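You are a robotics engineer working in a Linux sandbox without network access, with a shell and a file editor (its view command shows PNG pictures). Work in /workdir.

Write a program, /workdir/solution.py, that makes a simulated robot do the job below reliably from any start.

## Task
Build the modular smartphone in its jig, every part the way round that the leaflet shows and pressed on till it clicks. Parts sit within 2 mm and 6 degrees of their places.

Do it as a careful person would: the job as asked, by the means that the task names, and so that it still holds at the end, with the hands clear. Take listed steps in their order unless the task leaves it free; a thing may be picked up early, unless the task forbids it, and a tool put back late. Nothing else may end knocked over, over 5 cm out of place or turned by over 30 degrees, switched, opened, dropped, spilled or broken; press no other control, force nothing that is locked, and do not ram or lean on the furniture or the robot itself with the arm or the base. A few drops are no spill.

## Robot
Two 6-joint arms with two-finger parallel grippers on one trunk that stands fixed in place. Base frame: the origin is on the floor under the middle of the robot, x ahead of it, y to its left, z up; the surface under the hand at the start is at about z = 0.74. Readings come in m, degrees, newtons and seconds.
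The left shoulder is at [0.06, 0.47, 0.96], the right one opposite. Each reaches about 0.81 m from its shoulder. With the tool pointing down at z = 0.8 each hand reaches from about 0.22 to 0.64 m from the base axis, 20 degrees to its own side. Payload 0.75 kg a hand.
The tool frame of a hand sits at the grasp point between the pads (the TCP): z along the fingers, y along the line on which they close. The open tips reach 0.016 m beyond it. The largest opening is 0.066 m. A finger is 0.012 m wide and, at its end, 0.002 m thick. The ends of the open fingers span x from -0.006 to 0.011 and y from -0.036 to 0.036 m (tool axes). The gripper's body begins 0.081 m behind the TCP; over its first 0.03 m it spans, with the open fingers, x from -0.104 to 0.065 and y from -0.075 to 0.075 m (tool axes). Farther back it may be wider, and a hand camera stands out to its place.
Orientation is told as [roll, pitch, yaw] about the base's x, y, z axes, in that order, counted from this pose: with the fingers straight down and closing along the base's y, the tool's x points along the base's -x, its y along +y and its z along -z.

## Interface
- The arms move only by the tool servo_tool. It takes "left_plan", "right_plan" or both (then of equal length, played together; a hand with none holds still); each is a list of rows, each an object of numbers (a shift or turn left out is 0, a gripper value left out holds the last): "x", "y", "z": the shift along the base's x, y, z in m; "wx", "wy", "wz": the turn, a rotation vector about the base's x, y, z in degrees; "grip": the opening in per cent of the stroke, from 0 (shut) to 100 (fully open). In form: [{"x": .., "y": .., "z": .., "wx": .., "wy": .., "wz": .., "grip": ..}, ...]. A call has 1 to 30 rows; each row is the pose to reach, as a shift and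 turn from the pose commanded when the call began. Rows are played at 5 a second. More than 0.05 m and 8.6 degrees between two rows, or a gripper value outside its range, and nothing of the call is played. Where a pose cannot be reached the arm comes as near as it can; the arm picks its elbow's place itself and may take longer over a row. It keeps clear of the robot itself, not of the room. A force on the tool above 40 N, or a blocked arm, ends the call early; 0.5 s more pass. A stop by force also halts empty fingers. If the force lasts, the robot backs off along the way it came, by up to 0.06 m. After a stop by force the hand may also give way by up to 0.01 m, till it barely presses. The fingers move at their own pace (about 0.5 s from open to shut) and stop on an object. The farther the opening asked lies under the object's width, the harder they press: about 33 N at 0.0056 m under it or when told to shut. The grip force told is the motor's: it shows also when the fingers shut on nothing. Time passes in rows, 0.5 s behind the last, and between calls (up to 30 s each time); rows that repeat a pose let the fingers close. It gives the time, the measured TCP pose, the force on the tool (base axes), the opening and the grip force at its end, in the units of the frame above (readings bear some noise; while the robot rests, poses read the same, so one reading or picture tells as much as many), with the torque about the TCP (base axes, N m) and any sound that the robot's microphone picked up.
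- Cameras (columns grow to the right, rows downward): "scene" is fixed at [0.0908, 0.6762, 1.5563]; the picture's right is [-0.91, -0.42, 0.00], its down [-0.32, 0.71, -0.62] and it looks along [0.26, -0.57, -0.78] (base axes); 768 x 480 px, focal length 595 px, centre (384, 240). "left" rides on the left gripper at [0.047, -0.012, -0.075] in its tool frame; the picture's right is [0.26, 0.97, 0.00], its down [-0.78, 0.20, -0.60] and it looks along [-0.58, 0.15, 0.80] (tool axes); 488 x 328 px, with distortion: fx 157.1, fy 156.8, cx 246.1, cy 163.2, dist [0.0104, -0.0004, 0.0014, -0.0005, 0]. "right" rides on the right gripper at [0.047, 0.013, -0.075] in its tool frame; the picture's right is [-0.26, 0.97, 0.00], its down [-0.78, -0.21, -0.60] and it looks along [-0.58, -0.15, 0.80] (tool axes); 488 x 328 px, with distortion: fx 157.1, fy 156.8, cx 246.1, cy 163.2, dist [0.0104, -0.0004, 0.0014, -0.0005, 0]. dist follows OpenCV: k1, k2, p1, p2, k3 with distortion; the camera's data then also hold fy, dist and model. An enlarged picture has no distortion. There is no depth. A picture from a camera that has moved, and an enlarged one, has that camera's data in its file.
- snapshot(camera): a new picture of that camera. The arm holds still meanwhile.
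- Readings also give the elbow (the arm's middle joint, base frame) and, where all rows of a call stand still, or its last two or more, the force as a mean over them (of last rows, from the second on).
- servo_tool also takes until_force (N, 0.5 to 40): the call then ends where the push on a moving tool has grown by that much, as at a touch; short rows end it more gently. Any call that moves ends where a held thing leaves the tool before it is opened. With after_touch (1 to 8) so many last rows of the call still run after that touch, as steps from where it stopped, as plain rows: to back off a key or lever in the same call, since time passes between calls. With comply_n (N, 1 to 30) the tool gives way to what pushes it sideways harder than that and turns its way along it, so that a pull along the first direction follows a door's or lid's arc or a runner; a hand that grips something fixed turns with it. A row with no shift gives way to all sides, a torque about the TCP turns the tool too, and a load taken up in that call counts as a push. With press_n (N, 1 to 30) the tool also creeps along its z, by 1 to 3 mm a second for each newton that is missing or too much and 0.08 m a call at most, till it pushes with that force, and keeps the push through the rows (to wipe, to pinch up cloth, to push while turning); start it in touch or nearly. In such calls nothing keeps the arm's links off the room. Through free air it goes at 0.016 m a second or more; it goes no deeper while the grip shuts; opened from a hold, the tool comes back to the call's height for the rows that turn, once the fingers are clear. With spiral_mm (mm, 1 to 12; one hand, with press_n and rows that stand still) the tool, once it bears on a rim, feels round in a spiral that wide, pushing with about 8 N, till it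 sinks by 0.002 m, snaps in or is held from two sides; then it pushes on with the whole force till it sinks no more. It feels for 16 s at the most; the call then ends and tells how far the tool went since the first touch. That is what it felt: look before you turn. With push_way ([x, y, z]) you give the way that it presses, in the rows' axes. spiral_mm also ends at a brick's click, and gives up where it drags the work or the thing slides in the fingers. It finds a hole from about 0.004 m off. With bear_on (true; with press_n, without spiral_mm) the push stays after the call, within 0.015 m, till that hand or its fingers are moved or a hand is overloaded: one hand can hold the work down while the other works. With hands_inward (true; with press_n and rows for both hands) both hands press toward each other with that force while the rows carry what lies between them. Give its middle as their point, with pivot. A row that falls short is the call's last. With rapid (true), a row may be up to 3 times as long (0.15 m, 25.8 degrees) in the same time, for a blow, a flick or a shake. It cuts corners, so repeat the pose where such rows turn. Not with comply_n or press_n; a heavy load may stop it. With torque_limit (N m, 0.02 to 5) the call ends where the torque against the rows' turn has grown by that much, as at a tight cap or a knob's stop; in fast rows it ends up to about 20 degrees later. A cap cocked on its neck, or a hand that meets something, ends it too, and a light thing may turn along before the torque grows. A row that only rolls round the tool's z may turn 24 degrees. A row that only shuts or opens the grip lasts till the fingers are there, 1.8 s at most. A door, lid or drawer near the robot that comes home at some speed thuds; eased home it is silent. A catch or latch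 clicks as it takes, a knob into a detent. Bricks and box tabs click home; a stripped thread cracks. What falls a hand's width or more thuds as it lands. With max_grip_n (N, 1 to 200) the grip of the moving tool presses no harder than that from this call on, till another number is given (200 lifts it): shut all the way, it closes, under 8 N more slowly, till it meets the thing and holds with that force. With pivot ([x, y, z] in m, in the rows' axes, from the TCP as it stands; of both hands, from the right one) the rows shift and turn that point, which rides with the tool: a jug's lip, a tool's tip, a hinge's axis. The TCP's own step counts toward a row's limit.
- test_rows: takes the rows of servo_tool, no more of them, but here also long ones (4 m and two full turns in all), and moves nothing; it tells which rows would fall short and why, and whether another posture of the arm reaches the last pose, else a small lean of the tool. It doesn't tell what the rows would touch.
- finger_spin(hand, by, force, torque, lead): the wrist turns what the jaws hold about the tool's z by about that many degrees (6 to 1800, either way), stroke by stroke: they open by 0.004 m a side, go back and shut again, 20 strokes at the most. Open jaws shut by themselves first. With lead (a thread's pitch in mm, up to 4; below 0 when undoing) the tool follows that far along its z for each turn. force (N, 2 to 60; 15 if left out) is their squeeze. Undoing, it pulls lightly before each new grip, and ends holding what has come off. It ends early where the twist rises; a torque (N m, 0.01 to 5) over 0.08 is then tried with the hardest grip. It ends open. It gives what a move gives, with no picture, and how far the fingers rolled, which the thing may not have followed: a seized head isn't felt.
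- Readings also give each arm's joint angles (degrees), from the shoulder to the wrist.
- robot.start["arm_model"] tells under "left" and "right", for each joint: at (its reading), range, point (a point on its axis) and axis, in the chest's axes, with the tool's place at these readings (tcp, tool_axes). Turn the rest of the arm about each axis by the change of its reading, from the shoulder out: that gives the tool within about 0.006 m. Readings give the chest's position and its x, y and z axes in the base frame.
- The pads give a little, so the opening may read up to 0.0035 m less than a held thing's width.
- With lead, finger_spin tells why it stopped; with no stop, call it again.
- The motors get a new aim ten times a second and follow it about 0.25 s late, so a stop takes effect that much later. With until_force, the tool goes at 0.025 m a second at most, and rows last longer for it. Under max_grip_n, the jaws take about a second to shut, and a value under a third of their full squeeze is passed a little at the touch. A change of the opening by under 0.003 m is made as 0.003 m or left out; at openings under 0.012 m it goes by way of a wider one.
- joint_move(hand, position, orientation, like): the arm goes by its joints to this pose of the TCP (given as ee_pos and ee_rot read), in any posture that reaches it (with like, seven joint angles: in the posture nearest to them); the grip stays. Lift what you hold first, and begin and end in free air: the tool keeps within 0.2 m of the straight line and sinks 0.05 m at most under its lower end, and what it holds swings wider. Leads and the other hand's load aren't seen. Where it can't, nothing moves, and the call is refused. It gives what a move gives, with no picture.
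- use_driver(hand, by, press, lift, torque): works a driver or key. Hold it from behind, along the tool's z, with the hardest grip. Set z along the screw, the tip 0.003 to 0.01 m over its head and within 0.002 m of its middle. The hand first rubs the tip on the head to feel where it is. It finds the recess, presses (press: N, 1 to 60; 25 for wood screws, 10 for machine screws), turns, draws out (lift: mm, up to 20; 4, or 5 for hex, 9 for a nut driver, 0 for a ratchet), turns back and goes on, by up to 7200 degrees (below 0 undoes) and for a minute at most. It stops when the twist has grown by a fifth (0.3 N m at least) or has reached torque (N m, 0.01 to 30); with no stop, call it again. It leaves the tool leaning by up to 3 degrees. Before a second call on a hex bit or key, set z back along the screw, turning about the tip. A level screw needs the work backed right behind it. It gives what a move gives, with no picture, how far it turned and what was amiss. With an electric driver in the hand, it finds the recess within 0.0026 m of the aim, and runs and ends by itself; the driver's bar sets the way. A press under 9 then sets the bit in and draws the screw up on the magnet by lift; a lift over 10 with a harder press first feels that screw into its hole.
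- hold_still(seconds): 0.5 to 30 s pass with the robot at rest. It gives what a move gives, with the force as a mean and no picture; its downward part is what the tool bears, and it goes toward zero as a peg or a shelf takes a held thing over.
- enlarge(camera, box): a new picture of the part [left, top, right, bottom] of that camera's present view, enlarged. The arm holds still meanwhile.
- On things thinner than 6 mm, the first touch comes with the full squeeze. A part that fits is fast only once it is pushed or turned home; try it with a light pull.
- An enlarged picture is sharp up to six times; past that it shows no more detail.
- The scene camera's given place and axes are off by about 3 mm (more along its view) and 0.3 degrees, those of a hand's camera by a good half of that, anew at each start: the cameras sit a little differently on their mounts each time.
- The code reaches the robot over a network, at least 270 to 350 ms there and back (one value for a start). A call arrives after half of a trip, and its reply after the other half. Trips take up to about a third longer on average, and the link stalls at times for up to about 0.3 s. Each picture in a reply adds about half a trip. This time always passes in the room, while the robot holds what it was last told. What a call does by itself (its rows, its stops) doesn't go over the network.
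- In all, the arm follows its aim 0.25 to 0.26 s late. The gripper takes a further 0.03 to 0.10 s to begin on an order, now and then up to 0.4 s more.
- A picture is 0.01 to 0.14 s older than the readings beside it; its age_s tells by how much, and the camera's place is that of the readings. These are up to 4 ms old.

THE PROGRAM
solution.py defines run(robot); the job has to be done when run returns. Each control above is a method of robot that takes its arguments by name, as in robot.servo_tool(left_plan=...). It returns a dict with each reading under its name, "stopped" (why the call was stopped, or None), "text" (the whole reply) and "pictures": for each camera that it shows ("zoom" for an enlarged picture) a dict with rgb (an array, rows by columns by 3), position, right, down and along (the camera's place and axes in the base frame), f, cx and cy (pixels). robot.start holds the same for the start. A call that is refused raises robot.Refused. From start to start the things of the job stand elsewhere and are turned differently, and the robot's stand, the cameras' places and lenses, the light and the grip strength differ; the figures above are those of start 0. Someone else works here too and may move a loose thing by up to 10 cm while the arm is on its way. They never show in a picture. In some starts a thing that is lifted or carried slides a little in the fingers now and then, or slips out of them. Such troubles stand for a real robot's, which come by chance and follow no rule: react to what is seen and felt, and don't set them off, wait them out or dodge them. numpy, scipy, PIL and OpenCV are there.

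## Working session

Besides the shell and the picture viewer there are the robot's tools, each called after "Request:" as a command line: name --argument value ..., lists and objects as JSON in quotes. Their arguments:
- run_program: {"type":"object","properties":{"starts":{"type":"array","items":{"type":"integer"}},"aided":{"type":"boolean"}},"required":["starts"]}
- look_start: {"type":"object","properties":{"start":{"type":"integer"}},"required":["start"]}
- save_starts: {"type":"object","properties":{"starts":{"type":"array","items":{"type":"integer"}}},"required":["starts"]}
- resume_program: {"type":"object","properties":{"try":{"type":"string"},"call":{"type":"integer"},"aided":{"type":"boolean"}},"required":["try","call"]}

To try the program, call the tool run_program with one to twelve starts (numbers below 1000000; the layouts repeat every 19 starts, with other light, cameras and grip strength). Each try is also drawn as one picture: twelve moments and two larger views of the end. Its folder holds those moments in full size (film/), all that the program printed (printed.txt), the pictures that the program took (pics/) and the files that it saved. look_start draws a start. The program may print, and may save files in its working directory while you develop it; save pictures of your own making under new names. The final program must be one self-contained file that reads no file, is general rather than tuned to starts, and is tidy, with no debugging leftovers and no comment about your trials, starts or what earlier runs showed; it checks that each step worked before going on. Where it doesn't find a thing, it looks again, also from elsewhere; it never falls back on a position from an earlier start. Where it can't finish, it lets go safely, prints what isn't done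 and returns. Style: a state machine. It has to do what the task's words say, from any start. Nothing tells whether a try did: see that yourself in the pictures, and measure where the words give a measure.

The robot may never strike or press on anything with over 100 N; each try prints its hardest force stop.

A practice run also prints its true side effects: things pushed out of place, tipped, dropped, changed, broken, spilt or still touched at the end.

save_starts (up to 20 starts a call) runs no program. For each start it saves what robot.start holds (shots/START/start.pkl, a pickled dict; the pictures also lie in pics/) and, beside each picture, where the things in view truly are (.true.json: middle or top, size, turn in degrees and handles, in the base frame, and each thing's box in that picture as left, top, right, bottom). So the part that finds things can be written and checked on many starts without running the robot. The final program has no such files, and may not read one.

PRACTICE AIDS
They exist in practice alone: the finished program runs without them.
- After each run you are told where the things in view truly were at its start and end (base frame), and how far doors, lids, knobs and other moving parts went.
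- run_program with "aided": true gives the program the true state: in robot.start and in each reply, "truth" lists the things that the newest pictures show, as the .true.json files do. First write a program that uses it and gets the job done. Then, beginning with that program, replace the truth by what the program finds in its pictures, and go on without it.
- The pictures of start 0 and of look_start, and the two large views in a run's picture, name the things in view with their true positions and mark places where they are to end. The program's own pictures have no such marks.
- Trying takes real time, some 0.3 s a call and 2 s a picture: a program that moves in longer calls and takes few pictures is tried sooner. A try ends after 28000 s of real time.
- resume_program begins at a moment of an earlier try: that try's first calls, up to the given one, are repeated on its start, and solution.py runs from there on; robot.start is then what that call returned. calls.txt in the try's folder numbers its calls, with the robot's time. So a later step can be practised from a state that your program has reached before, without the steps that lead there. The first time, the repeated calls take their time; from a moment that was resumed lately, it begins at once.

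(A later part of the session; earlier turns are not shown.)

```bash
cd /workdir && cat dev/p0_head.py && cat dev/p1_models.tpl | cut -c1-220
```

```text
"""Builds the modular smartphone in its jig.

The things of the job are described as small solid models. Their edges are
fitted to the pictures, which tells where a hand truly is, where a part lies and
how it sits in the fingers. A state machine takes the parts in the leaflet's
order: find, pick, set into the pocket, press till it clicks, check.

Lengths are in mm, poses are 4 x 4 matrices in the base frame.
"""
import copy
import itertools

import cv2
import numpy as np
from scipy.spatial import ConvexHull
from scipy.spatial.transform import Rotation

UP = np.array([0.0, 0.0, 1.0])
FINGERS_DOWN = np.diag([-1.0, 1.0, -1.0])


# ---------------------------------------------------------------- geometry

def pose(at=(0, 0, 0), turn=None):
    matrix = np.eye(4)
    matrix[:3, 3] = at
    if turn is not None:
        matrix[:3, :3] = turn
    return matrix


def about(axis, degrees):
    """The turn about the x, y or z axis, or about several in a row."""
    return Rotation.from_euler(axis, degrees, degrees=True).as_matrix()


def flat(x, y, z, yaw=0.0):
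    return pose((x, y, z), about("z", yaw))


def inverse(matrix):
    return pose(-matrix[:3, :3].T @ matrix[:3, 3], matrix[:3, :3].T)


def apply(matrix, points):
    return np.asarray(points, float) @ matrix[:3, :3].T + matrix[:3, 3]


def to_vector(matrix):
    """A pose as its shift and its rotation vector in degrees."""
    return np.r_[matrix[:3, 3], Rotation.from_matrix(matrix[:3, :3]).as_rotvec(degrees=True)]


def from_vector(vector):
    return pose(vector[:3], Rotation.from_rotvec(vector[3:], degrees=True).as_matrix())


def difference(first, second):
    """How far one pose is from another, along and about the base's axes."""
    return to_vector(pose((first - second)[:3, 3], first[:3, :3] @ second[:3, :3].T))


def raised(matrix, height):
    return pose(height * UP) @ matrix


def yaw_of(matrix):
    return np.degrees(np.arctan2(matrix[1, 0], matrix[0, 0]))


def tilt_of(matrix):
    return np.degrees(np.arccos(np.clip(matrix[2, 2], -1, 1)))


def wrap(degrees, period=360.0):
    return (degrees + period / 2) % period - period / 2


def unit(vectors):
    return vectors / (np.linalg.norm(vectors, axis=-1, keepdims=True) + 1e-12)


# ------------------------------------------------------------------ models

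BLACK, SLATE, GREY, WHITE = (28, 28, 32), (70, 74, 84), (120, 122, 128), (200, 200, 205)
STEEL, GOLD, NAVY, PINK = (165, 165, 168), (200, 155, 50), (25, 35, 85), (175, 130, 145)
CREAM, BOARD, BENCH, ORANGE = (190, 186, 170), (165, 163, 156), (100, 130, 155), (200, 95, 40)


class Solid:
    """A convex solid between two rings of corners. A shiny one may look light or dark;
    of a vague one only the bulk is known, so it hides things but its edges aren't used."""

    def __init__(self, low, high, colour, shiny=False, vague=False):
        self.corners = np.vstack([low, high]).astype(float)
        self.colour, self.shiny, self.vague = np.array(colour, float), shiny, vague
        self.planes = np.unique(ConvexHull(self.corners).equations.round(5), axis=0)
        n = len(low)
        edges = [(n + i, n + (i + 1) % n) for i in range(n)]
        if np.linalg.norm(self.corners[0] - self.corners[n]) > 0.35:
            edges += [(i, (i + 1) % n) for i in range(n)]
            edges += [(i, n + i) for i in range(n) if n == 4]
        self.edges = np.array(edges)


def ring(x, y, length, width, z, radius=0.0):
    """The corners of a rectangle, rounded by radius."""
    arc = np.radians(np.linspace(0, 90, 4 if radius < 3 else 8) if radius else [45])
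    points = [(x + sx * (length / 2 - radius) + radius * np.cos(a + k * np.pi / 2),
               y + sy * (width / 2 - radius) + radius * np.sin(a + k * np.pi / 2), z)
              for k, (sx, sy) in enumerate([(1, 1), (-1, 1), (-1, -1), (1, -1)]) for a in arc]
    return np.array(points)


def block(x, y, length, width, bottom, top, colour, radius=0.0, **looks):
    return Solid(ring(x, y, length, width, bottom, radius), ring(x, y, length, width, top, radius), colour, **looks)


def disc(x, y, diameter, bottom, top, colour, **looks):
    angles = np.linspace(0, 2 * np.pi, 32 if diameter > 8 else 16, endpoint=False)
    rim = np.c_[x + diameter / 2 * np.cos(angles), y + diameter / 2 * np.sin(angles), np.zeros(len(angles))]
    return Solid(rim + bottom * UP, rim + top * UP, colour, **looks)


def fence(x, y, length, width, bottom, top, colour, play=<play=0.24>, wall=<wall=1.28>, bevel=<bevel=1.13>, **looks):
    """The four bevelled walls of a pocket for a part of that length and width."""
    section = (play, bottom), (play, top - bevel), (play + wall, top), (play + wall, bottom)
    corners = np.stack([ring(x, y, length + 2 * out, width + 2 * out, z) for out, z in section], axis=1)
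    return [Solid(corners[i - 1], corners[i], colour, **looks) for i in range(4)]


def camera_module(size, height, colour, lens, glass, top):
    return [block(0, 0, size, size, 0, height, colour, shiny=colour == STEEL),
            disc(0, 0, lens, height, top, BLACK), disc(0, 0, glass, top, top + 0.05, NAVY)]


def plug_socket(x, y, z):
    return fence(x, y, <sockx=6>, <socky=7>, z, z + <sockh=1.5>, BLACK) + [block(x, y, 3, 5, z, z + <sockpad=0.2>, GOLD)]


def contact(x, length, z, width=3.0):
    return block(x, 0, width, length, z, z + 0.1, GOLD)


# Each part has its origin in the middle of its underside, and the phone's axes: x along the
# phone away from its cameras, y across it toward the rear cameras.
SHAPES = {
    "battery": [block(0, 0, 56, 60, 0, <bath=5.61>, (42, 42, 48)),
                block(<bandx=-24.56>, 0, <bandl=6.88>, <bandw=58.97>, <bath>, <bath> + 0.1, (190, 160, 40)),
                block(<barx=-3.84>, <bary=-19.37>, <barl=24.3>, <barw=9.27>, <bath>, <bath> + 0.1, WHITE)],
    "logic board": [block(0, 0, 24, 40, 0, <logh=3>, (35, 85, 58)),
                    block(<chipx=0>, <chipy=-7>, <chipl=12>, <chipl>, <logh>, <logh> + <chiph=0.2>, BLACK),
                    *fence(<shx=0>, <shy=-7>, 18, 22, <logh>, <logh> + <shfh=1.6>, STEEL, shiny=True),
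                    *plug_socket(<lsx=4>, <lsy=13.8>, <logh>)],
    "silver camera": camera_module(15, <silh=5.26>, STEEL, <sill=12.64>, <silg=7.32>, <silt=6.03>),
    "gold camera": camera_module(12, <golh=4.85>, (185, 145, 45), <goll=10>, <golg=5.96>, <golt=5.75>),
    "earpiece": [block(0, 0, 8, 16, 0, <earh=4.24>, SLATE), block(0, 0, <earl=5.73>, <earw=12.68>, <earh>, <earh> + 0.1, (135, 142, 155)),
                 *[disc(<eaox=-0.3> + <eadx=1.46> * x, <eaoy=0.28> + <eady=1.42> * y, <eadd=0.81>, <earh>, <earh> + 0.15, BLACK) for x in (-1, 0, 1) for y in np.arange(-3.5, 4)]],
    "red camera": camera_module(9, <redh=4.26>, (160, 35, 30), <redl=7.5>, <redg=4.39>, <redt=5.39>),
    "chip shield": [block(0, 0, 18, 22, 0, <shih=3.66>, STEEL, shiny=True),
                    *[disc(x, y, <shid=1.5>, <shih>, <shih> + 0.05, BLACK) for x in (-<shix=5>, <shix>) for y in (-<shiy=7>, 0, <shiy>)]],
    "vibration module": [block(0, 0, 11, 11, 0, <vibh=4.01>, (170, 95, 45)), disc(0, 0, <vibd=7.3>, <vibh>, <vibh> + 0.1, STEEL)],
    "headphone module": [block(0, 0, 14, 8, 0, <heah=5>, (110, 55, 150)), contact(<heax=-4.99>, <heal=6.13>, <heah>)],
    "socket board": [block(0, 0, 14, 28, 0, <soch=3>, (45, 75, 150)),
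                     block(<usbx=3.55>, <usby=-6.97>, <usbl=6.71>, <usbw=7.98>, <soch>, <usbh=5.34>, STEEL, 1.0, shiny=True),
                     *plug_socket(<ssx=-3.5>, <ssy=3.8>, <soch>)],
    "card reader": [block(0, 0, 18, 20, 0, <carh=4.07>, WHITE), contact(<carx=-6.77>, <carl=15.01>, <carh>),
                    block(<cplx=2>, 0, <cpll=12.6>, <cplw=15>, <carh>, <carh> + 0.1, STEEL, shiny=True)],
    "speaker": [block(0, 0, 18, 28, 0, <speh=4.62>, BLACK), contact(<spex=-6.51>, <spel=14.23>, <speh>),
                block(<grix=2.17>, 0, <gril=11.15>, <griw=22.21>, <speh>, <speh> + 0.1, (135, 142, 155))],
    "flex strip": [block(0, 0, <flexl=100>, <flexw=7.1>, <flexz=2.29>, <flexz> + 0.3, (175, 105, 35)),
                   block(0, 0, <stil=22>, <flexw>, <flexz>, <stih=5.18>, SLATE),
                   *[block(x, 0, <plul=6>, <pluw=7>, 0, <flexz>, BLACK) for x in (-<plux=50.5>, <plux>)],
                   *[block(x, 0, <plul>, <pluw>, <flexz>, <pluh=2.78>, STEEL, shiny=True) for x in (-<plux>, <plux>)]],
    "back shell": [block(0, 0, <shel=152>, <shew=72>, 0, <sheh=10.5>, ORANGE, <sher=7>),
                   disc(<knox=6>, 0, <knod=34>, <knob=14.5>, <knot=21>, BLACK), disc(<knox>, 0, 24, <sheh>, <knob>, BLACK, vague=True),
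                   disc(<knox>, 0, 31.5, <knot>, 22, BLACK),
                   *fence(<bfx=-52>, <bfy=22>, 40, 20, <sheh>, <sheh> + <bfh=1.5>, ORANGE, vague=True),
                   disc(<ho1x=-62>, <hoy=22>, <hol1=11.7>, <sheh>, <sheh> + 0.05, (100, 100, 100)), disc(<ho2x=-42>, <hoy>, <hol2=8.7>, <sheh>, <sheh> + 0.05, (100, 100, 100))],
    "lens bezel": [block(0, 0, 40, 20, 0, <bezh=3.73>, BLACK, <bezr=1.02>),
                   *[disc(x, 0, d, <bezh>, <bezh> + 0.2, WHITE) for x, d in ((-10, <bez1=15.11>), (10, <bez2=10.1>))],
                   *[disc(x, 0, d, <bezh>, <bezh> + 0.3, NAVY) for x, d in ((-10, <bez3=12.32>), (10, <bez4=7.39>))]],
}
SIZES = {name: solids[0].corners.max(0) * (2, 2, 1) for name, solids in SHAPES.items()}

# The middles of the pockets in the frame, whose origin is the middle of its floor.
POCKETS = {
    "battery": (0, 0), "logic board": (<p1x=-45>, <p1y=-10>), "silver camera": (<p2x=-62>, <p2y=22>), "gold camera": (<p3x=-42>, <p3y=22>),
    "earpiece": (<p4x=-66.5>, <p4y=-1>), "red camera": (<p5x=-66>, <p5y=-23>), "vibration module": (<p6x=63>, <p6y=-24>),
    "headphone module": (<p7x=62.5>, <p7y=24>), "socket board": (<p8x=63.5>, <p8y=0>), "card reader": (<p9x=42>, <p9y=20.5>), "speaker": (<pax=42>, <pay=-17>),
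}
FLOOR_HEIGHT = <floorh=18>


def jig_shape():
    plate, rim = <jigz=-4.33>, <rimz=-0.42>
    solids = [block(0, 0, <jigl=195.12>, <jigw=111.64>, -FLOOR_HEIGHT, plate, CREAM, <jigr=6.02>),
              block(0, 0, <nestl=153.74>, <nestw=74.22>, plate, plate + 0.1, (85, 82, 72)),
              *fence(0, 0, <nestl>, <nestw>, plate, rim, CREAM, 0, <rimw=5.18>, 0),
              block(0, 0, 152, 72, plate, <frz=-0.1>, BLACK, <frr=7.56>), block(0, 0, <flol=148.03>, <flow=68.25>, -0.3, 0, GREY, <flor=5.23>)]
    for side in (-1, 1):
        solids += [block(0, side * <lipy=33.6>, <lipl=134>, <lipt=1.2>, 0, <liph=3>, SLATE, vague=True),
                   block(side * <lipx=73.6>, 0, <lipt>, <lipw=54>, 0, <liph>, SLATE, vague=True)]
        solids += [disc(side * 90, y, 8, plate, plate + <scrh=1>, STEEL, vague=True) for y in (-48, 48)]
    for name, (x, y) in POCKETS.items():
        length, width, _ = SIZES[name]
        solids += fence(x, y, length, width, 0, <wallh=1.7>, BLACK)
        if name in ("silver camera", "gold camera", "earpiece", "red camera", "vibration module"):
            solids.append(block(x, y, <padw=3.07>, <padw>, 0, 0.1, GOLD))
        else:
            solids.append(block(x - length / 2 + <padin=2.52>, y, <padw>, <padf=0.6> * width, 0, 0.1, GOLD))
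    return solids


# Where the parts are laid out on the posts of the two boards.
BOARDS = {
    "left board": {"logic board": (60, 65), "socket board": (65, -70), "gold camera": (0, 0), "earpiece": (60, -5),
                   "card reader": (-60, 0), "vibration module": (0, 70), "chip shield": (-60, 70), "lens bezel": (-35, -70)},
    "right board": {"silver camera": (-60, -15), "red camera": (0, -15), "speaker": (55, 65),
                    "headphone module": (60, -10), "flex strip": (0, -78)},
}
BOARD_TOP, POST_TOP = <boardh=4.24>, 12.0


def board_shape(name):
    solids = [block(0, 0, 200, 230, 0, BOARD_TOP, BOARD, <boardr=8>)]
    for part, (x, y) in BOARDS[name].items():
        length, width, _ = SIZES[part]
        if part == "flex strip":
            solids += [block(x + end, y, 8, 16, BOARD_TOP, POST_TOP, PINK, vague=True) for end in (-50, 50)]
        else:
            solids.append(block(x, y, max(length - 6, 5), max(width - 6, 5), BOARD_TOP, POST_TOP, PINK))
    if name == "right board":
        solids.append(block(<pinkx=-45>, <pinky=65>, <pinkl=50>, <pinkw=54>, BOARD_TOP, POST_TOP, PINK))
    return solids


SHAPES["jig"] = jig_shape()
SHAPES.update({name: board_shape(name) for name in BOARDS})
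SIZES.update({name: SHAPES[name][0].corners.max(0) * (2, 2, 1) for name in ("jig", *BOARDS)})

# The fingertips' straight ends, in the tool's axes.
TIP_X, TIP_Z, TIP_WIDTH = <tipx=2.5>, 16.0, <tipw=10.14>


def finger_shape(side):
    """A finger whose inner face ends in the plane y = 0, and that stands out to one side."""
    back, front = TIP_X - TIP_WIDTH / 2, TIP_X + TIP_WIDTH / 2
    end = [(back, <fi0=-0.06>, <fz0=15.89>), (front, <fi0>, TIP_Z), (<fx0=7.36>, <fo0=1.79>, <fz1=16>), (back, <fo0>, <fz0>)]
    middle = [(<fb1=-12.46>, <fi1=2.66>, -12), (<ff1=12.79>, <fi2=1.58>, -12), (<ff2=12.9>, <fo1=14.1>, -12), (<fb1>, <fo1>, -12)]
    root = [(x, y, z) for z, xs, ys in ((-60, (-26, 30), (4, 42)), (-20, (-12, 16), (3, 24))) for x in xs for y in ys]
    mirror = np.array([1, side, 1])
    return [Solid(mirror * middle, mirror * end, BLACK), Solid(mirror * root[:4], mirror * root[4:], BLACK, vague=True)]


FINGERS = {side: finger_shape(side) for side in (-1, 1)}


class Body:
    def __init__(self, name, at, solids=None):
        self.name, self.pose, self.solids = name, at, solids or SHAPES[name]

    def moved(self, at):
        return Body(self.name, at, self.solids)

    def corners(self):
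        return apply(self.pose, np.vstack([solid.corners for solid in self.solids]))

    def around(self, margin):
        """The corners of a box that leaves margin mm around the body."""
        length, width, height = SIZES[self.name]
        return apply(self.pose, np.vstack([ring(0, 0, length + 2 * margin, width + 2 * margin, z) for z in (0, height)]))


def distance(points, bodies):
    """About how far each point is from the nearest of these bodies; below zero inside one."""
    nearest = np.full(points.shape[:-1], np.inf)
    for body in bodies:
        local = apply(inverse(body.pose), points)
        for solid in body.solids:
            nearest = np.minimum(nearest, (local @ solid.planes[:, :3].T + solid.planes[:, 3]).max(-1))
    return nearest


def fingers(tool, opening):
    return [Body("finger", tool @ pose((0, side * opening / 2, 0)), FINGERS[side]) for side in (-1, 1)]
```

```bash
cd /workdir && cat dev/p2_vision.py
```

```text
# ------------------------------------------------------------------ vision

class Picture:
    """A picture without distortion, and the pose of the camera that took it."""

    def __init__(self, data):
        self.rgb = data["rgb"].astype(np.float32)
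        self.size = np.array(self.rgb.shape[1::-1])
        self.f, self.centre = data["f"], np.array([data["cx"], data["cy"]]) - 0.5
        axes = Rotation.from_matrix(np.array([data["right"], data["down"], data["along"]]).T)
        self.pose = pose(1000 * np.array(data["position"]), axes.as_matrix())

    def moved(self, at):
        other = copy.copy(self)
        other.pose = at
        return other

    def project(self, points):
        """The pixels of points, and their depths."""
        local = apply(inverse(self.pose), points)
        return self.centre + self.f * local[..., :2] / np.maximum(local[..., 2:], 1.0), local[..., 2]

    def rays(self, pixels):
        return np.c_[(pixels - self.centre) / self.f, np.ones(len(pixels))] @ self.pose[:3, :3].T

    def shows(self, points, margin=3):
        pixels, depth = self.project(points)
        return (depth > 15) & np.all((pixels > margin) & (pixels < self.size - 1 - margin), axis=-1)

    def colours(self, pixels):
        pixels = pixels.astype(np.float32)
        return cv2.remap(self.rgb, pixels[..., 0], pixels[..., 1], cv2.INTER_CUBIC, borderMode=cv2.BORDER_REPLICATE)


def enlarge(robot, camera, view, points):
    """An enlarged picture of the part of a camera's view that holds these points."""
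    pixels = np.clip(view.project(points)[0], 0, view.size)
    low, high = pixels.min(0), pixels.max(0)
    size = view.size * np.clip(np.max((high - low) / view.size), 1 / 6, 0.99)
    corner = np.clip((low + high - size) / 2, 0.1, view.size - size - 0.1)
    reply = robot.enlarge(camera=camera, box=np.r_[corner, corner + size].tolist())
    return Picture(reply["pictures"]["zoom"]).moved(view.pose)


class Cast:
    """What the models say a camera sees at some pixels."""

    def __init__(self, picture, pixels, bodies):
        count = len(pixels)
        self.depth, self.body = np.full(count, np.inf), np.full(count, -1)
        self.colour = np.tile(np.array(BENCH, float), (count, 1))
        self.shiny, self.vague = np.zeros(count, bool), np.zeros(count, bool)
        rays, (us, vs) = picture.rays(pixels), pixels.T.copy()
        for number, body in enumerate(bodies):
            to_camera = inverse(picture.pose) @ body.pose
            eye, local_rays = inverse(to_camera)[:3, 3], rays @ body.pose[:3, :3]
            for solid in body.solids:
                corners = apply(to_camera, solid.corners)
                if corners[:, 2].max() < 1:
                    continue
                outline = picture.centre + picture.f * corners[:, :2] / np.maximum(corners[:, 2:], 0.01)
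                low, high = outline.min(0), outline.max(0)
                near = np.flatnonzero((us >= low[0]) & (us <= high[0]) & (vs >= low[1]) & (vs <= high[1]))
                if len(near):
                    self.meet(solid, number, body.pose[2, :3], eye, local_rays[near], near)

    def meet(self, solid, number, up, eye, rays, near):
        slope = solid.planes[:, :3] @ rays.T + 1e-12
        reach = -(solid.planes[:, :3] @ eye + solid.planes[:, 3])[:, None] / slope
        entries = np.where(slope < 0, reach, -np.inf)
        enter, leave = entries.max(0), np.where(slope > 0, reach, np.inf).min(0)
        hit = (enter < leave) & (enter > 0) & (enter < self.depth[near])
        light = 0.7 + 0.3 * np.maximum(solid.planes[:, :3] @ up, 0)
        index = near[hit]
        self.depth[index], self.body[index] = enter[hit], number
        self.colour[index] = solid.colour * light[entries[:, hit].argmax(0), None]
        self.shiny[index], self.vague[index] = solid.shiny, solid.vague


class Edges:
    """Points on the visible edges of some bodies, with the change of colour across each."""

    def __init__(self, picture, bodies, others, spacing=4.0):
        starts, ends, owner = [], [], []
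        for number, body in enumerate(bodies):
            for solid in body.solids:
                if not solid.vague:
                    corners = apply(body.pose, solid.corners)
                    starts.append(corners[solid.edges[:, 0]])
                    ends.append(corners[solid.edges[:, 1]])
                    owner.append(np.full(len(solid.edges), number))
        starts, ends, owner = np.vstack(starts), np.vstack(ends), np.concatenate(owner)
        depth = np.maximum(picture.project((starts + ends) / 2)[1], 80)
        lengths = np.linalg.norm(ends - starts, axis=1) * picture.f / depth / spacing
        counts = (lengths + np.arange(len(lengths)) * 0.618 % 1).astype(int)
        edge = np.repeat(np.arange(len(counts)), counts)
        share = (np.arange(len(edge)) - (np.cumsum(counts) - counts)[edge] + 0.5) / counts[edge]
        points = starts[edge] + share[:, None] * (ends - starts)[edge]
        inside = picture.shows(points)
        edge, share, points = edge[inside], share[inside], points[inside]
        pixels, depth = picture.project(points)
        along = unit(picture.project(points + 0.1 * unit((ends - starts)[edge]))[0] - pixels)
        normals = along[:, ::-1] * (1, -1)
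        seen = Cast(picture, np.vstack([pixels + step * normals for step in (0, -1.2, 1.2)]), bodies + others)
        colour, body = seen.colour.reshape(3, -1, 3), seen.body.reshape(3, -1)
        contrast = colour[2] - colour[1]
        keep = ((seen.depth[:len(points)] > depth - 0.08) & ~seen.vague.reshape(3, -1).any(0)
                & (np.linalg.norm(contrast, axis=1) > 0.36 * (colour[1:].mean((0, 2)) + 40))
                & np.any(body[1:] == owner[edge], axis=0))
        shiny = seen.shiny.reshape(3, -1)[1:]
        self.either_way = (shiny.any(0) & (np.where(shiny[..., None], 999, colour[1:]).min((0, 2)) > 65))[keep]
        self.points, self.normals, self.contrast = points[keep], normals[keep], unit(contrast[keep])
        self.owner, self.edge, self.share = owner[edge][keep], edge[keep], share[keep]
        self.blur = np.maximum(0.25 * picture.f / depth[keep], 1.0)

    def find(self, picture, points, reach):
        """How far along its normal the picture shows each point's edge, and how clearly (0 to 1)."""
        steps = np.arange(-np.ceil(reach) - 2, np.ceil(reach) + 2.1)
        lines = picture.project(points)[0][:, None] + steps[:, None] * self.normals[:, None]
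        along = self.normals[:, None, ::-1] * (1, -1)
        profile = sum(picture.colours(lines + k * along) for k in (-1, 0, 1)) / 3
        change = (profile[:, 2:] - profile[:, :-2]) / (profile.mean((1, 2), keepdims=True) + 40)
        total = np.linalg.norm(change, axis=2)
        wanted = np.einsum("nsc,nc->ns", change, self.contrast)
        score = np.where(self.either_way[:, None], 0.7 * total, wanted - 0.4 * np.sqrt(np.maximum(total ** 2 - wanted ** 2, 0)))
        before, middle, after = score[:, :-2], score[:, 1:-1], score[:, 2:]
        clear = np.where((middle > before) & (middle >= after), np.clip((middle - 0.04) / 0.16, 0, 1), 0)
        best = np.argmax(clear * np.sqrt(np.abs(middle)) * np.exp(-(steps[2:-2] / reach) ** 2), axis=1)
        rows = np.arange(len(best))
        a, b, c = before[rows, best], middle[rows, best], after[rows, best]
        return steps[2:-2][best] + np.clip((c - a) / (2 * (2 * b - a - c) + 1e-9), -0.5, 0.5), clear[rows, best]

    def slopes(self, picture, points, frame):
        """The motion of each point along its normal, in pixels, per mm and degree that frame moves."""
        local = apply(inverse(picture.pose), points)
        gradient = np.c_[self.normals, -np.sum(self.normals * local[:, :2], axis=1) / local[:, 2]] * picture.f / local[:, 2:]
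        gradient = gradient @ picture.pose[:3, :3].T @ frame[:3, :3]
        return np.c_[gradient, np.radians(np.cross(apply(inverse(frame), points), gradient))]


class Fit:
    """Moves bodies as one till their edges lie on those of a picture.

    The others stay and only hide things. doubt is how far the bodies may be off along and about the
    axes of frame, after the motion start. The outcome is the motion in the base frame, and the share
    of the edges that were found, in all (score) and for each body (found).
    """

    def __init__(self, picture, bodies, others, frame, doubt, reaches, start=np.eye(4)):
        self.motion, self.score, self.found = start, 0.0, {}
        frame, prior, step = from_vector(to_vector(start @ frame)), np.diag(1 / np.square(doubt)), np.zeros(6)
        for reach in reaches:
            drawn = self.motion
            edges = Edges(picture, [body.moved(drawn @ body.pose) for body in bodies], others)
            if len(edges.points) < 15:
                return
            for _ in range(3):
                points = apply(self.motion @ inverse(drawn), edges.points)
                offsets, clarity = edges.find(picture, points, reach)
                slopes = edges.slopes(picture, points, frame @ from_vector(step))
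                change, trust = np.zeros(6), min(1.0, 50 / len(offsets))
                for width in (reach, 0.6 * reach, 0.4 * reach, 0.3 * reach):
                    weights = trust * clarity / (1 + ((offsets - slopes @ change) / width) ** 2) ** 2
                    information = slopes.T @ (weights[:, None] * slopes) + prior
                    change = np.linalg.solve(information, slopes.T @ (weights * offsets) - prior @ step)
                step = step + change
                self.motion = frame @ from_vector(step) @ inverse(frame) @ start
        good = clarity * (np.abs(offsets - slopes @ change) < edges.blur)
        self.score = good.mean()
        self.found = {body.name: good[edges.owner == k].mean() for k, body in enumerate(bodies) if np.sum(edges.owner == k) >= 15}


def outlines(image, valid):
    """The colour gradients of a top view, levelled so that weak and strong edges count alike."""
    smooth = cv2.GaussianBlur(np.log(np.maximum(image, 0).astype(np.float32) + 30), (0, 0), 1.0)
    gradient = np.dstack([cv2.Sobel(smooth, cv2.CV_32F, *way, scale=0.125) for way in ((1, 0), (0, 1))])
    gradient /= np.sqrt(np.sum(gradient ** 2, axis=2, keepdims=True) + 0.06 ** 2)
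    return gradient * cv2.erode(valid.astype(np.uint8), np.ones((5, 5)))[..., None]


def search(picture, bodies, hiding, middle, span, yaws, grain, count=1):
    """Slides and turns bodies about middle, over a top view of the picture with grain mm to the
    pixel. Returns the motions to the best few places."""
    corners = np.vstack([body.corners() for body in bodies])
    half = int(np.linalg.norm(corners[:, :2] - middle[:2], axis=1).max() / grain) + 5
    slide = int(span / grain)

    def grid(cells):
        xs, ys = np.meshgrid(*[np.arange(-cells, cells + 1) * grain] * 2)
        return middle + np.dstack([xs, ys, 0 * xs])

    ground = grid(half + slide)
    pixels, valid = picture.project(ground)[0], picture.shows(ground, 1)
    if hiding:
        valid[valid] = Cast(picture, pixels[valid], hiding).body < 0
    fine = grain * picture.f / picture.project(middle)[1]
    soft = copy.copy(picture)
    soft.rgb = cv2.GaussianBlur(picture.rgb, (0, 0), max(0.3, 0.35 * fine))
    view = outlines(soft.colours(pixels), valid)
    patch = picture.project(grid(half))[0].reshape(-1, 2)
    shape, matches, model, drawn_at = (2 * half + 1,) * 2, [], None, None
    for yaw in yaws:
        turn = pose(middle) @ flat(0, 0, 0, yaw) @ pose(-middle)
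        if model is None or abs(yaw - drawn_at) > 20:
            drawn = Cast(picture, patch, [body.moved(turn @ body.pose) for body in bodies])
            model, drawn_at = drawn.colour.reshape(*shape, 3).astype(np.float32), yaw
        turned = cv2.warpAffine(model, cv2.getRotationMatrix2D((half, half), drawn_at - yaw, 1), shape, borderValue=BENCH)
        template = outlines(turned, np.ones(shape, bool))
        match = sum(cv2.matchTemplate(view[..., k:k + 3], template[..., k:k + 3], cv2.TM_CCORR) for k in (0, 3))
        matches.append(match / np.sum(template ** 2))
    best, which, hits = np.max(matches, axis=0), np.argmax(matches, axis=0), []
    for _ in range(count):
        u, v = cv2.minMaxLoc(best)[3]
        hits.append(pose(middle) @ flat((u - slide) * grain, (v - slide) * grain, 0, yaws[which[v, u]]) @ pose(-middle))
        cv2.circle(best, (u, v), max(3, half // 2), -1, -1)
    return hits


def match(picture, bodies, others, frame, doubt, span, turn):
    """Fits bodies near where they are thought to be. A fit that reaches farther, or starts from where a
    search within span mm and turn degrees finds them, is taken only if it is clearly better."""
    best, wide = (Fit(picture, bodies, others, frame, doubt, reaches) for reaches in ((4, 3, 2), (16, 8, 4, 2)))
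    if wide.score > best.score + 0.04:
        best = wide
    if best.score < 0.7:
        middle = bodies[0].pose[:3, 3]
        grain = max(np.hypot(*SIZES[bodies[0].name][:2]) / 120, picture.project(middle)[1] / picture.f, 0.3)
        start, = search(picture, bodies, [], middle, span, np.arange(-turn, turn + 1, 4), grain)
        found = Fit(picture, bodies, others, frame, doubt, (12, 6, 3, 2), start)
        if found.score > best.score + 0.08:
            best = found
    return best
```

```bash
cd /workdir && cat dev/p3_arm.py dev/p4_plan.py
```

```text
# -------------------------------------------------------------------- arms

UPPER_ARM, FOREARM, HAND = 305.9, 300.0, 199.7
STROKE = 66.0
SHOULDER = np.eye(6)[1]
# For each joint, in degrees: how far its aim has to lead before it overcomes its friction,
# and how far it strays from move to move.
STICKING = np.array([0.22, 0.25, 0.4, 0.03, 0.03, 0.3])
STRAYING = np.array([0.12, 0.12, 0.2, 0.13, 0.22, 0.15])
STIFFNESS = np.radians([43, 265, 227, 78, 37, 10])  # N m to the degree
WEIGHTS = np.array([9.1, 4.7, 2.3])  # N at the elbow, the wrist and the tool that make the arm sag


class Trouble(Exception):
    """A step didn't work."""


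class Arm:
    """One arm with its hand and camera.

    tip is the true pose of the middle between the fingertips' ends. It is reckoned from the readings,
    the joints' offsets that were learnt from pictures, and what the last picture left over.
    """

    def __init__(self, robot, side):
        self.robot, self.side = robot, side
        start = robot.start
        self.shoulder = 1000 * (start["chest position"] + np.array(start["arm_model"][side]["point"][1]) @ start["chest axes"])
        self.offsets, self.shift, self.turn = np.zeros(6), np.eye(4), np.eye(4)
        self.displacement, self.doubt = np.zeros(3), np.diag([1.5, 1.5, 1.5, 3, 3, 3, 5, 5, 5]) ** 2
        self.held, self.clicks, self.oriented = None, 0, False
        self.relax()
        self.tip_in_tool = pose((TIP_X, 0, TIP_Z))
        self.read(start)
        self.first_view = Picture(start["pictures"][side])
        self.mount = inverse(self.forward(self.joints)) @ self.first_view.pose

    def forward(self, joints):
        """The tool's pose for these angles: waist, shoulder, elbow, roll, pitch and twist."""
        upper = about("ZY", joints[:2])
        fore = upper @ about("y", joints[2])
        hand = fore @ about("ZYZ", joints[3:])
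        return pose(self.shoulder + UPPER_ARM * upper[:, 2] + FOREARM * fore[:, 2] + HAND * hand[:, 2], hand)

    def backward(self, tool):
        """The angles for a pose of the tool, or for each of a list of poses."""
        x, y, z = (tool[..., :3, 3] - HAND * tool[..., :3, 2] - self.shoulder).T
        elbow = np.arccos(np.clip((x * x + y * y + z * z - UPPER_ARM ** 2 - FOREARM ** 2) / (2 * UPPER_ARM * FOREARM), -1, 1))
        lift = np.arctan2(np.hypot(x, y), z) - np.arctan2(FOREARM * np.sin(elbow), UPPER_ARM + FOREARM * np.cos(elbow))
        waist = np.arctan2(y, x)
        xs, ys, zs = (about("zy", -np.degrees([waist, lift + elbow]).T) @ tool[..., :3, :3]).T
        return np.degrees([waist, lift, elbow, np.arctan2(zs[1], zs[0]), np.arccos(zs[2]), np.arctan2(ys[2], -xs[2])]).T

    def true_tool(self, joints):
        return self.shift @ self.forward(joints + self.offsets) @ self.turn

    def joints_for(self, tip):
        return self.backward(inverse(self.shift) @ tip @ inverse(self.turn @ self.tip_in_tool)) - self.offsets

    @property
    def tip(self):
        return self.tip_at(self.joints)

    @property
    def view(self):
        return self.first_view.moved(self.true_tool(self.joints) @ self.mount)

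    def bodies(self):
        """The fingers, and what they hold."""
        tool = self.true_tool(self.joints)
        return fingers(tool, self.opening) + ([self.held.moved(self.tip @ self.held.pose)] if self.held else [])

    def photo(self, points):
        return enlarge(self.robot, self.side, self.view, points)

    def learn(self, tool, doubt):
        """Takes in where a picture shows the tool to be, with that doubt along and about the base's axes."""
        def miss(errors):
            return difference(pose(errors[6:]) @ self.forward(self.joints + errors[:6]), tool)
        errors = before = np.r_[self.offsets, self.displacement]
        for _ in range(3):
            slopes = np.transpose([miss(errors + step) - miss(errors - step) for step in 0.5 * np.eye(9)])
            gain = self.doubt @ slopes.T @ np.linalg.inv(slopes @ self.doubt @ slopes.T + np.diag(doubt) ** 2)
            errors = before - gain @ (miss(errors) + slopes @ (before - errors))
        self.doubt = self.doubt - gain @ slopes @ self.doubt + 0.001 * np.eye(9)
        self.offsets, self.displacement, self.oriented = errors[:6], errors[6:], True
        model = self.forward(self.joints + self.offsets)
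        self.shift, self.turn = pose((tool - model)[:3, 3]), pose(turn=model[:3, :3].T @ tool[:3, :3])

    def calibrate(self):
        """Finds the open fingertips in the camera's picture."""
        tool = self.true_tool(self.joints)
        picture = self.photo(apply(tool, [(x, y, TIP_Z) for x in (-12, 12) for y in (-42, 42)]))
        fit = Fit(picture, self.bodies(), [], self.tip, (3, 3, 3, 0.05, 0.05, 0.05), (20, 12, 6, 3, 2))
        if fit.score > 0.6:
            self.mount = inverse(fit.motion @ tool) @ picture.pose
        return fit.score > 0.6

    def tip_at(self, joints):
        return self.true_tool(joints) @ self.tip_in_tool

    def miss(self, tip):
        return difference(self.tip, tip)

    def levers(self, joints):
        """How the fingertips move along and about the base's axes for a degree of each joint."""
        return np.transpose([difference(self.tip_at(joints + step), self.tip_at(joints - step)) for step in 0.5 * np.eye(6)])

    def leaning(self, force):
        """How far the joints' aims have to lead for the fingertips to push down with this force."""
        return -np.degrees(force * self.levers(self.joints)[2]) / 1000 / STIFFNESS

    def command_for(self, joints):
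        """The pose to be commanded for the sagging arm to rest at these angles."""
        def energy(angles):
            tool = self.forward(angles)
            return WEIGHTS @ (UPPER_ARM * np.cos(np.radians(angles[1])), tool[2, 3] - HAND * tool[2, 2], tool[2, 3]) / 1000
        torques = np.degrees([energy(joints + step) - energy(joints - step) for step in 0.5 * np.eye(6)])
        return self.forward(joints + torques / STIFFNESS)

    def sticking(self, joints):
        """The shoulder sticks the more, the farther the arm reaches out."""
        return self.friction + SHOULDER * np.linalg.norm((self.forward(joints)[:3, 3] - self.shoulder)[:2]) / 1000

    def read(self, reply):
        side = self.side
        turn = about("xyz", reply[side + "_ee_rot"]) @ np.diag([-1.0, 1.0, -1.0])
        self.joints = self.backward(pose(1000 * np.array(reply[side + "_ee_pos"]), turn))
        self.force = np.array(reply.get(side + "_mean force", reply[side + "_wrist_force"]))
        self.opening = 1000 * reply[side + "_grip_width"]
        heard = "".join(line for line in reply["text"].splitlines() if line.startswith("heard"))
        self.clicks += heard.count("snap") + heard.count("click")

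    def play(self, aims, opening=None):
        """Leads the joints' aim through these angles, a row for each, or more where the step is long."""
        played = [self.joints + self.lead]
        for joints in aims:
            step = np.linalg.norm(difference(self.forward(joints), self.forward(played[-1])).reshape(2, 3), axis=1)
            played += list(np.linspace(played[-1], joints, 2 + int(np.max(step / (40, 7))))[1:])
        grip = {} if opening is None else {"grip": float(np.clip(100 * opening / STROKE, 0, 100))}
        for first in range(0, len(played) - 1, 30):
            start, *tools = [self.command_for(joints) for joints in played[first:first + 31]]
            steps = [(difference(tool, start) / (1000, 1000, 1000, 1, 1, 1)).round(6).tolist() for tool in tools]
            rows = [dict(zip(("x", "y", "z", "wx", "wy", "wz"), step), **grip) for step in steps]
            reply = self.robot.servo_tool(**{self.side + "_plan": rows})
            self.read(reply)
            if reply["stopped"]:
                self.relax()
                raise Trouble(reply["stopped"])
        self.lead = played[-1] - self.joints

    def relax(self):
        """Forgets what was learnt about the joints' aims and friction."""
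        self.lead, self.friction = np.zeros(6), STICKING.copy()
        self.unsure = np.array([np.diag([1.0, 0.4 * band]) ** 2 for band in STICKING])

    def follow(self, path, ways, opening=None):
        """Moves through these angles in free air. Each joint is led by its friction in the way that it
        goes, and is left at rest in the end. Where the joints stop tells about their aims and friction."""
        travelled = np.abs(path[-1] - self.joints).max()
        aims = [joints + way * self.sticking(joints) for joints, way in zip([self.joints, *path], [ways[0], *ways])]
        self.play(aims + aims[-1:] * 2 + [path[-1]], opening)
        self.unsure += np.diag([0.03 + min(0.03 * travelled, 0.7), 0.01]) ** 2
        slopes = np.c_[np.ones(6), ways[-1]]
        spread = np.einsum("jab,jb->ja", self.unsure, slopes)
        noise = STRAYING ** 2 + ((1 - np.abs(ways[-1])) * 2 * self.friction) ** 2
        gain = spread / (np.sum(spread * slopes, axis=1) + noise)[:, None]
        self.unsure -= gain[:, :, None] * spread[:, None, :]
        self.friction = np.clip(self.friction + gain[:, 1] * self.lead, 0, 3 * STICKING)
        self.lead = self.lead * (1 - gain[:, 0])

    def lowest(self, tip):
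        """The height of the fingertips at that pose, or of the lowest corner of what they hold."""
        return apply(tip, self.held.corners() if self.held else np.zeros((1, 3)))[:, 2].min()

    def line(self, start, end):
        """Joint angles close together between these two. The wrist keeps over a straight line,
        and rises where the turning hand would dip."""
        first, last = self.forward(start), self.forward(end)
        heights = [self.lowest(self.tip_at(joints)) for joints in (start, end)]
        path = [start]
        for share in np.linspace(0, 1, 31)[1:]:
            blend = first + share * (last - first)
            tool = pose(blend[:3, 3] - HAND * blend[:3, 2] + HAND * unit(blend[:3, 2]), np.c_[blend[:3, :2], unit(blend[:3, 2])])
            joints = np.r_[self.backward(tool)[:5], start[5] + share * (end[5] - start[5])]
            dip = np.interp(share, (0, 1), heights) - self.lowest(self.tip_at(joints))
            path.append(self.backward(raised(self.forward(joints), max(dip, 0))))

    def travel(self, *tips, opening=None):
        """Goes through these poses on straight lines."""
        path, ways = [self.joints], []
        for tip in tips:
            line = self.line(path[-1], self.joints_for(tip))
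            tools = [self.forward(joints) for joints in line]
            steps = np.array([difference(a, b) for a, b in zip(tools, tools[1:])]).reshape(-1, 2, 3)
            rows = np.r_[0, np.cumsum((np.linalg.norm(steps, axis=2) / (20, 6)).max(1))]
            marks = np.linspace(0, rows[-1], int(rows[-1]) + 2)
            leg = np.transpose([np.interp(marks, rows, angles) for angles in line.T])
            path += list(leg[1:])
            ways += list(np.clip(np.diff(leg, axis=0) / 0.08, -1, 1))
        self.follow(path[1:], ways, opening)

    def nearest(self, tip, slack):
        """The joint angles for a short move. Waist, elbow and twist stick, so they stay where they
        are nearly right, and the wrist makes up for it."""
        joints = self.joints_for(tip)
        free = np.abs(joints - self.joints) >= slack * np.array([0.25, 0, 0.6, 0, 0, 0.5])
        joints = np.where(free, joints, self.joints)
        weights = np.array([1, 1, 1, 0.05, 0.05, 0.3])
        wanted = weights * difference(tip, self.tip_at(joints))
        joints[free] += np.linalg.lstsq(weights[:, None] * self.levers(joints)[:, free], wanted, rcond=None)[0]
        return joints

    def step(self, tip, slack=1.0):
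        """A short, slow move."""
        joints = self.nearest(tip, slack)
        rows = 1 + int(np.linalg.norm(self.miss(tip)[:3]) / 2.5)
        self.follow(np.linspace(self.joints, joints, rows + 1)[1:], [np.clip((joints - self.joints) / 0.08, -1, 1)] * rows)

    def settle(self, tip, tolerance, slack=1.0):
        """Short moves till the fingertips are within tolerance of that pose: sideways, upright and in degrees."""
        for attempt in range(20):
            if np.all(np.abs(self.miss(tip)) <= np.array(tolerance)[[0, 0, 1, 2, 2, 2]] * (1 + attempt / 15)):
                return
            self.step(tip, slack)
            if self.force[2] > 8:
                break
        self.relax()
        raise Trouble("the hand doesn't come to its place")

    def land(self, tip, slack, force=3.0):
        """Sinks from a little above till the fingertips, or what they hold, bear at about that pose, and eases off."""
        joints = self.nearest(tip, slack)
        lead = np.maximum(np.clip((joints - self.joints) / 0.08, -1, 1), 2 * SHOULDER - 1) * self.sticking(joints)
        poised = np.where(SHOULDER, self.joints, joints)
        lean = self.leaning(force)
        rest = SHOULDER * lead
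        self.play([poised + lead - rest] * 2 + list(np.linspace(poised, joints + lean, 6) + rest) + [joints + lean + rest, joints, joints])

    def press(self, forces):
        """Pushes down with one force after the other till something clicks, and eases off."""
        joints, clicks, lean = self.joints, self.clicks, self.leaning(1.0)
        poised = joints + SHOULDER * self.sticking(joints)
        for low, high in zip([0, *forces], forces):
            self.play([poised + force * lean for force in [*np.linspace(low, high, 4), high, high]])
            if self.clicks > clicks or self.force[2] > 31:
                break
        self.play([poised + share * high * lean for share in (0.6, 0.3, 0)] + [self.joints] * 2)

    def grip(self, opening):
        self.play([self.joints + self.lead] * 3, opening)


# ---------------------------------------------------------------- planning

TABLE = 740.0
CARRY = 790.0  # the height at which the fingertips, or what they hold, cross the bench

# The leaflet's order, with each part's seat in the frame.
SEATS = {name: (*POCKETS[name], 0) for name in ("battery", "logic board", "silver camera", "gold camera", "earpiece", "red camera")}
SEATS["chip shield"] = (-45, -17, 3)
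SEATS.update({name: (*POCKETS[name], 0) for name in ("vibration module", "headphone module", "socket board", "card reader", "speaker")})
SEATS.update({"flex strip": (9.5, 3.8, 4), "back shell": (0, 0, 0.4), "lens bezel": (-52, 22, 11.5)})

# Where the fingertips take hold of a part, and along which directions they may close.
HOLDS = {name: ((0, 0, 1.0 if SIZES[name][2] < 4 else 1.6), (0, 90, 180, 270)) for name in SEATS}
HOLDS.update({"battery": ((0, 0, 2.2), (0, 90, 180, 270)), "socket board": ((0, 0, 1.0), (0, 180)),
              "flex strip": ((0, 0, 2.6), (0, 180)), "back shell": ((6, 0, 16), range(0, 360, 30))})
KNOB_WIDTH = 33.4
# Where a part is pressed.
PRESS_POINTS = {name: (0, 0, SHAPES[name][-1].corners[:, 2].max()) for name in SEATS}
PRESS_POINTS.update({"flex strip": (0, 0, 5.2), "back shell": (6, 0, 22)})

TILTS = np.arange(-40, 41, 4)
RELAY_COST = 2.5
HAND_POINTS = np.array([(x, side * y, z) for x, y, z in ((-106, 25, -97), (-37, 75, -97), (33, 75, -97), (63, 35, -85)) for side in (-1, 1)], float)
ROBOT = Body("robot", np.eye(4), [block(0, 0, 360, 1300, 800, 840, BLACK, vague=True),
                                  *[disc(60, y, 160, 840, 1000, BLACK, vague=True) for y in (-470, 470)]])


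def leaning_tip(point, turn, tilt, shift):
    """A pose of the fingertips, tilted about the line on which they close, with their lower corner
    at the height of point, and their middle moved by up to shift so that this corner is near point."""
    slant = np.radians(tilt)
    return pose(point, about("z", turn) @ FINGERS_DOWN) @ pose((np.clip(tilt / 6, -shift, shift), 0, -TIP_WIDTH / 2 * abs(np.sin(slant))), about("y", tilt))


class Grips:
    """The ways to hold a part: the poses of the fingertips in the part's axes, and the widths that they close on."""

    def __init__(self, name):
        point, turns = HOLDS[name]
        ways = list(itertools.product(turns, TILTS))
        self.poses = np.array([leaning_tip(point, turn, tilt, 2.5) for turn, tilt in ways])
        self.widths = np.array([KNOB_WIDTH if name == "back shell" else SIZES[name][int(turn % 180 == 0)] for turn, _ in ways])

    def crowding(self, at, spare, obstacles):
        """The cost of each way for how near the fingers come to other things, opened by spare mm."""
        outline = np.array([(x * (5 + 0.25 * up), side * (out + 0.45 * up), -up, 1)
                            for x in (-1, 0, 1) for side in (-1, 1) for out, up in ((0.1, 0), (2, 0), (2, 2), (2, 5), (2, 12))])
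        points = outline + (self.widths + spare)[:, None, None] / 2 * np.sign(outline) * (0, 1, 0, 0)
        points = (points @ (at @ self.poses).transpose(0, 2, 1))[..., :3]
        near = [body for body in obstacles if distance(at[:3, 3], [body]) < 70]
        return 0.4 * np.maximum(1 - distance(points, near).min(1), 0) ** 2 + np.maximum(self.widths + 9 - STROKE, 0)


def strain(arm, tips, jig):
    """How awkward each of these poses of the fingertips is for an arm; infinite where it is out of reach.
    The hand keeps away from the robot, and from the leaflet, which leans back beyond the work."""
    _, _, elbow, roll, pitch, twist = arm.joints_for(tips).T
    raised_elbow = arm.joints_for(raised(tips, 40))[:, 2]
    tilt = np.degrees(np.arccos(np.clip(-tips[:, 2, 2], -1, 1)))
    slant = np.degrees(np.arccos(-tips[:, 2, :3] @ unit(arm.tip_in_tool[:3, 3] - arm.mount[:3, 3])))
    hand = HAND_POINTS @ tips[:, :3, :3].transpose(0, 2, 1) + tips[:, None, :3, 3]
    leaflet = np.maximum(jig[0, 3] + 95, tips[:, :1, 3] + 45) + 0.5 * (hand[..., 2] - TABLE) - hand[..., 0]
    room = np.minimum(distance(hand, [ROBOT]), leaflet).min(1)
    cost = (tilt / 18) ** 2 + (slant / 70) ** 2 + np.maximum(34 - elbow, 0) / 12 + (twist / 400) ** 2 + (np.maximum(15 - room, 0) / 10) ** 2
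    return np.where((elbow > 22) & (raised_elbow > 18) & (pitch > 12) & (np.abs(roll) < 100) & (np.abs(twist) < 165), cost, np.inf)


def easiest(arms, tips, jig):
    """The arm and the pose that are least awkward."""
    costs = np.array([strain(arm, tips, jig) for arm in arms])
    if not np.isfinite(costs.min()):
        raise Trouble("out of reach")
    arm, way = np.unravel_index(costs.argmin(), costs.shape)
    return arms[arm], tips[way]


def viewpoints(arms, point, height, turns=(0,)):
    """Poses of the fingertips that point at a place from that far, upright or leaning toward a shoulder."""
    tips = []
    for arm, turn, tilt in itertools.product(arms, turns, range(0, 51, 5)):
        lean = Rotation.from_rotvec(tilt * unit(np.cross(UP, arm.shoulder - point)), degrees=True).as_matrix()
        tips.append(pose(point, lean @ about("z", turn) @ FINGERS_DOWN) @ pose((0, 0, -height)))
    return np.array(tips)


def resting_places(part, others, arms, front):
    """Level poses for a part with free room around: on a board, on its pad, or on the table between the other
    things and its front edge. Those that are nearest to both shoulders are taken, and those nearest to the part."""
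    boards = [body for body in others if body.name in BOARDS]
    length, width, _ = SIZES[part.name]
    corners = np.vstack([body.corners() for body in [part, *others]])[:, :2]
    nearest = front + max(length, width, 50) / 2
    outline = ConvexHull(np.vstack([corners, corners * (0, 1) + (nearest - 10, 0)]))
    grid = np.array(list(itertools.product(*map(np.arange, (nearest, outline.min_bound[1]), outline.max_bound, (6, 10)))))
    grid = grid[(grid @ outline.equations[:, :2].T + outline.equations[:, 2]).max(1) < -9]
    outer = np.array([(x * length, y * width, 0) for x in np.linspace(-0.5, 0.5, 9) for y in (-0.5, 0, 0.5)])
    feet = outer * (1.2 if length > 90 else 0.7) + (3, 0, 0) * np.sign(outer) - UP
    places = []
    for level in (TABLE, TABLE + BOARD_TOP, TABLE + POST_TOP):
        higher = [Body(body.name, body.pose, [solid]) for body in others for solid in body.solids[:None if body in boards else 2]
                  if apply(body.pose, solid.corners)[:, 2].max() > level + 1]
        spots = np.c_[grid, np.full(len(grid), level)]
        spots = spots[(distance(spots, higher) > min(length, width) / 2 + 11) & ((level == TABLE) | (distance(spots - UP, boards) < 0))]
        orders = [np.argsort(np.max([np.linalg.norm(spots - end, axis=1) for end in ends], axis=0))[:120]
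                  for ends in ([arm.shoulder for arm in arms], [part.pose[:3, 3]])]
        for yaw, order in itertools.product(yaw_of(boards[-1].pose) + np.arange(0, 360, 30), orders):
            turn, at = about("z", yaw), spots[order, None]
            free = distance(at + outer @ turn.T, higher).min(1) > 11
            free &= (level == TABLE) | (distance(at + feet @ turn.T, boards).max(1) < 0)
            places += [pose(spot, turn) for spot in at[free, 0][:30:10]]
    return places


class Route:
    """How a part gets from where it lies toward its seat: the arm, the grip, and where it is set down.
    If no one grip suits both places, the part is first set down in between and taken anew."""

    def __init__(self, part, seat, others, arms, jig, front):
        grips = Grips(part.name)
        parts = [body for body in others if body.name in SEATS]

        def costs(at):
            return np.array([strain(arm, at @ grips.poses, jig) for arm in arms])

        taking = costs(part.pose) + grips.crowding(part.pose, 8, others)
        seating = costs(seat) + grips.crowding(seat, 4, parts)
        self.goal, total = seat, taking + seating
        self.cost = total.min()
        if self.cost > taking.min() + seating.min() + RELAY_COST:
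            for place in resting_places(part, others, arms, front):
                resting = costs(place)
                cost = (taking + resting).min() + (resting + seating).min() + RELAY_COST
                if cost < self.cost:
                    self.goal, self.cost, total = place, cost, taking + resting
        if not np.isfinite(self.cost):
            raise Trouble("out of reach")
        arm, way = np.unravel_index(total.argmin(), total.shape)
        self.arm, self.grip, self.width, self.last = arms[arm], grips.poses[way], grips.widths[way], self.goal is seat
```

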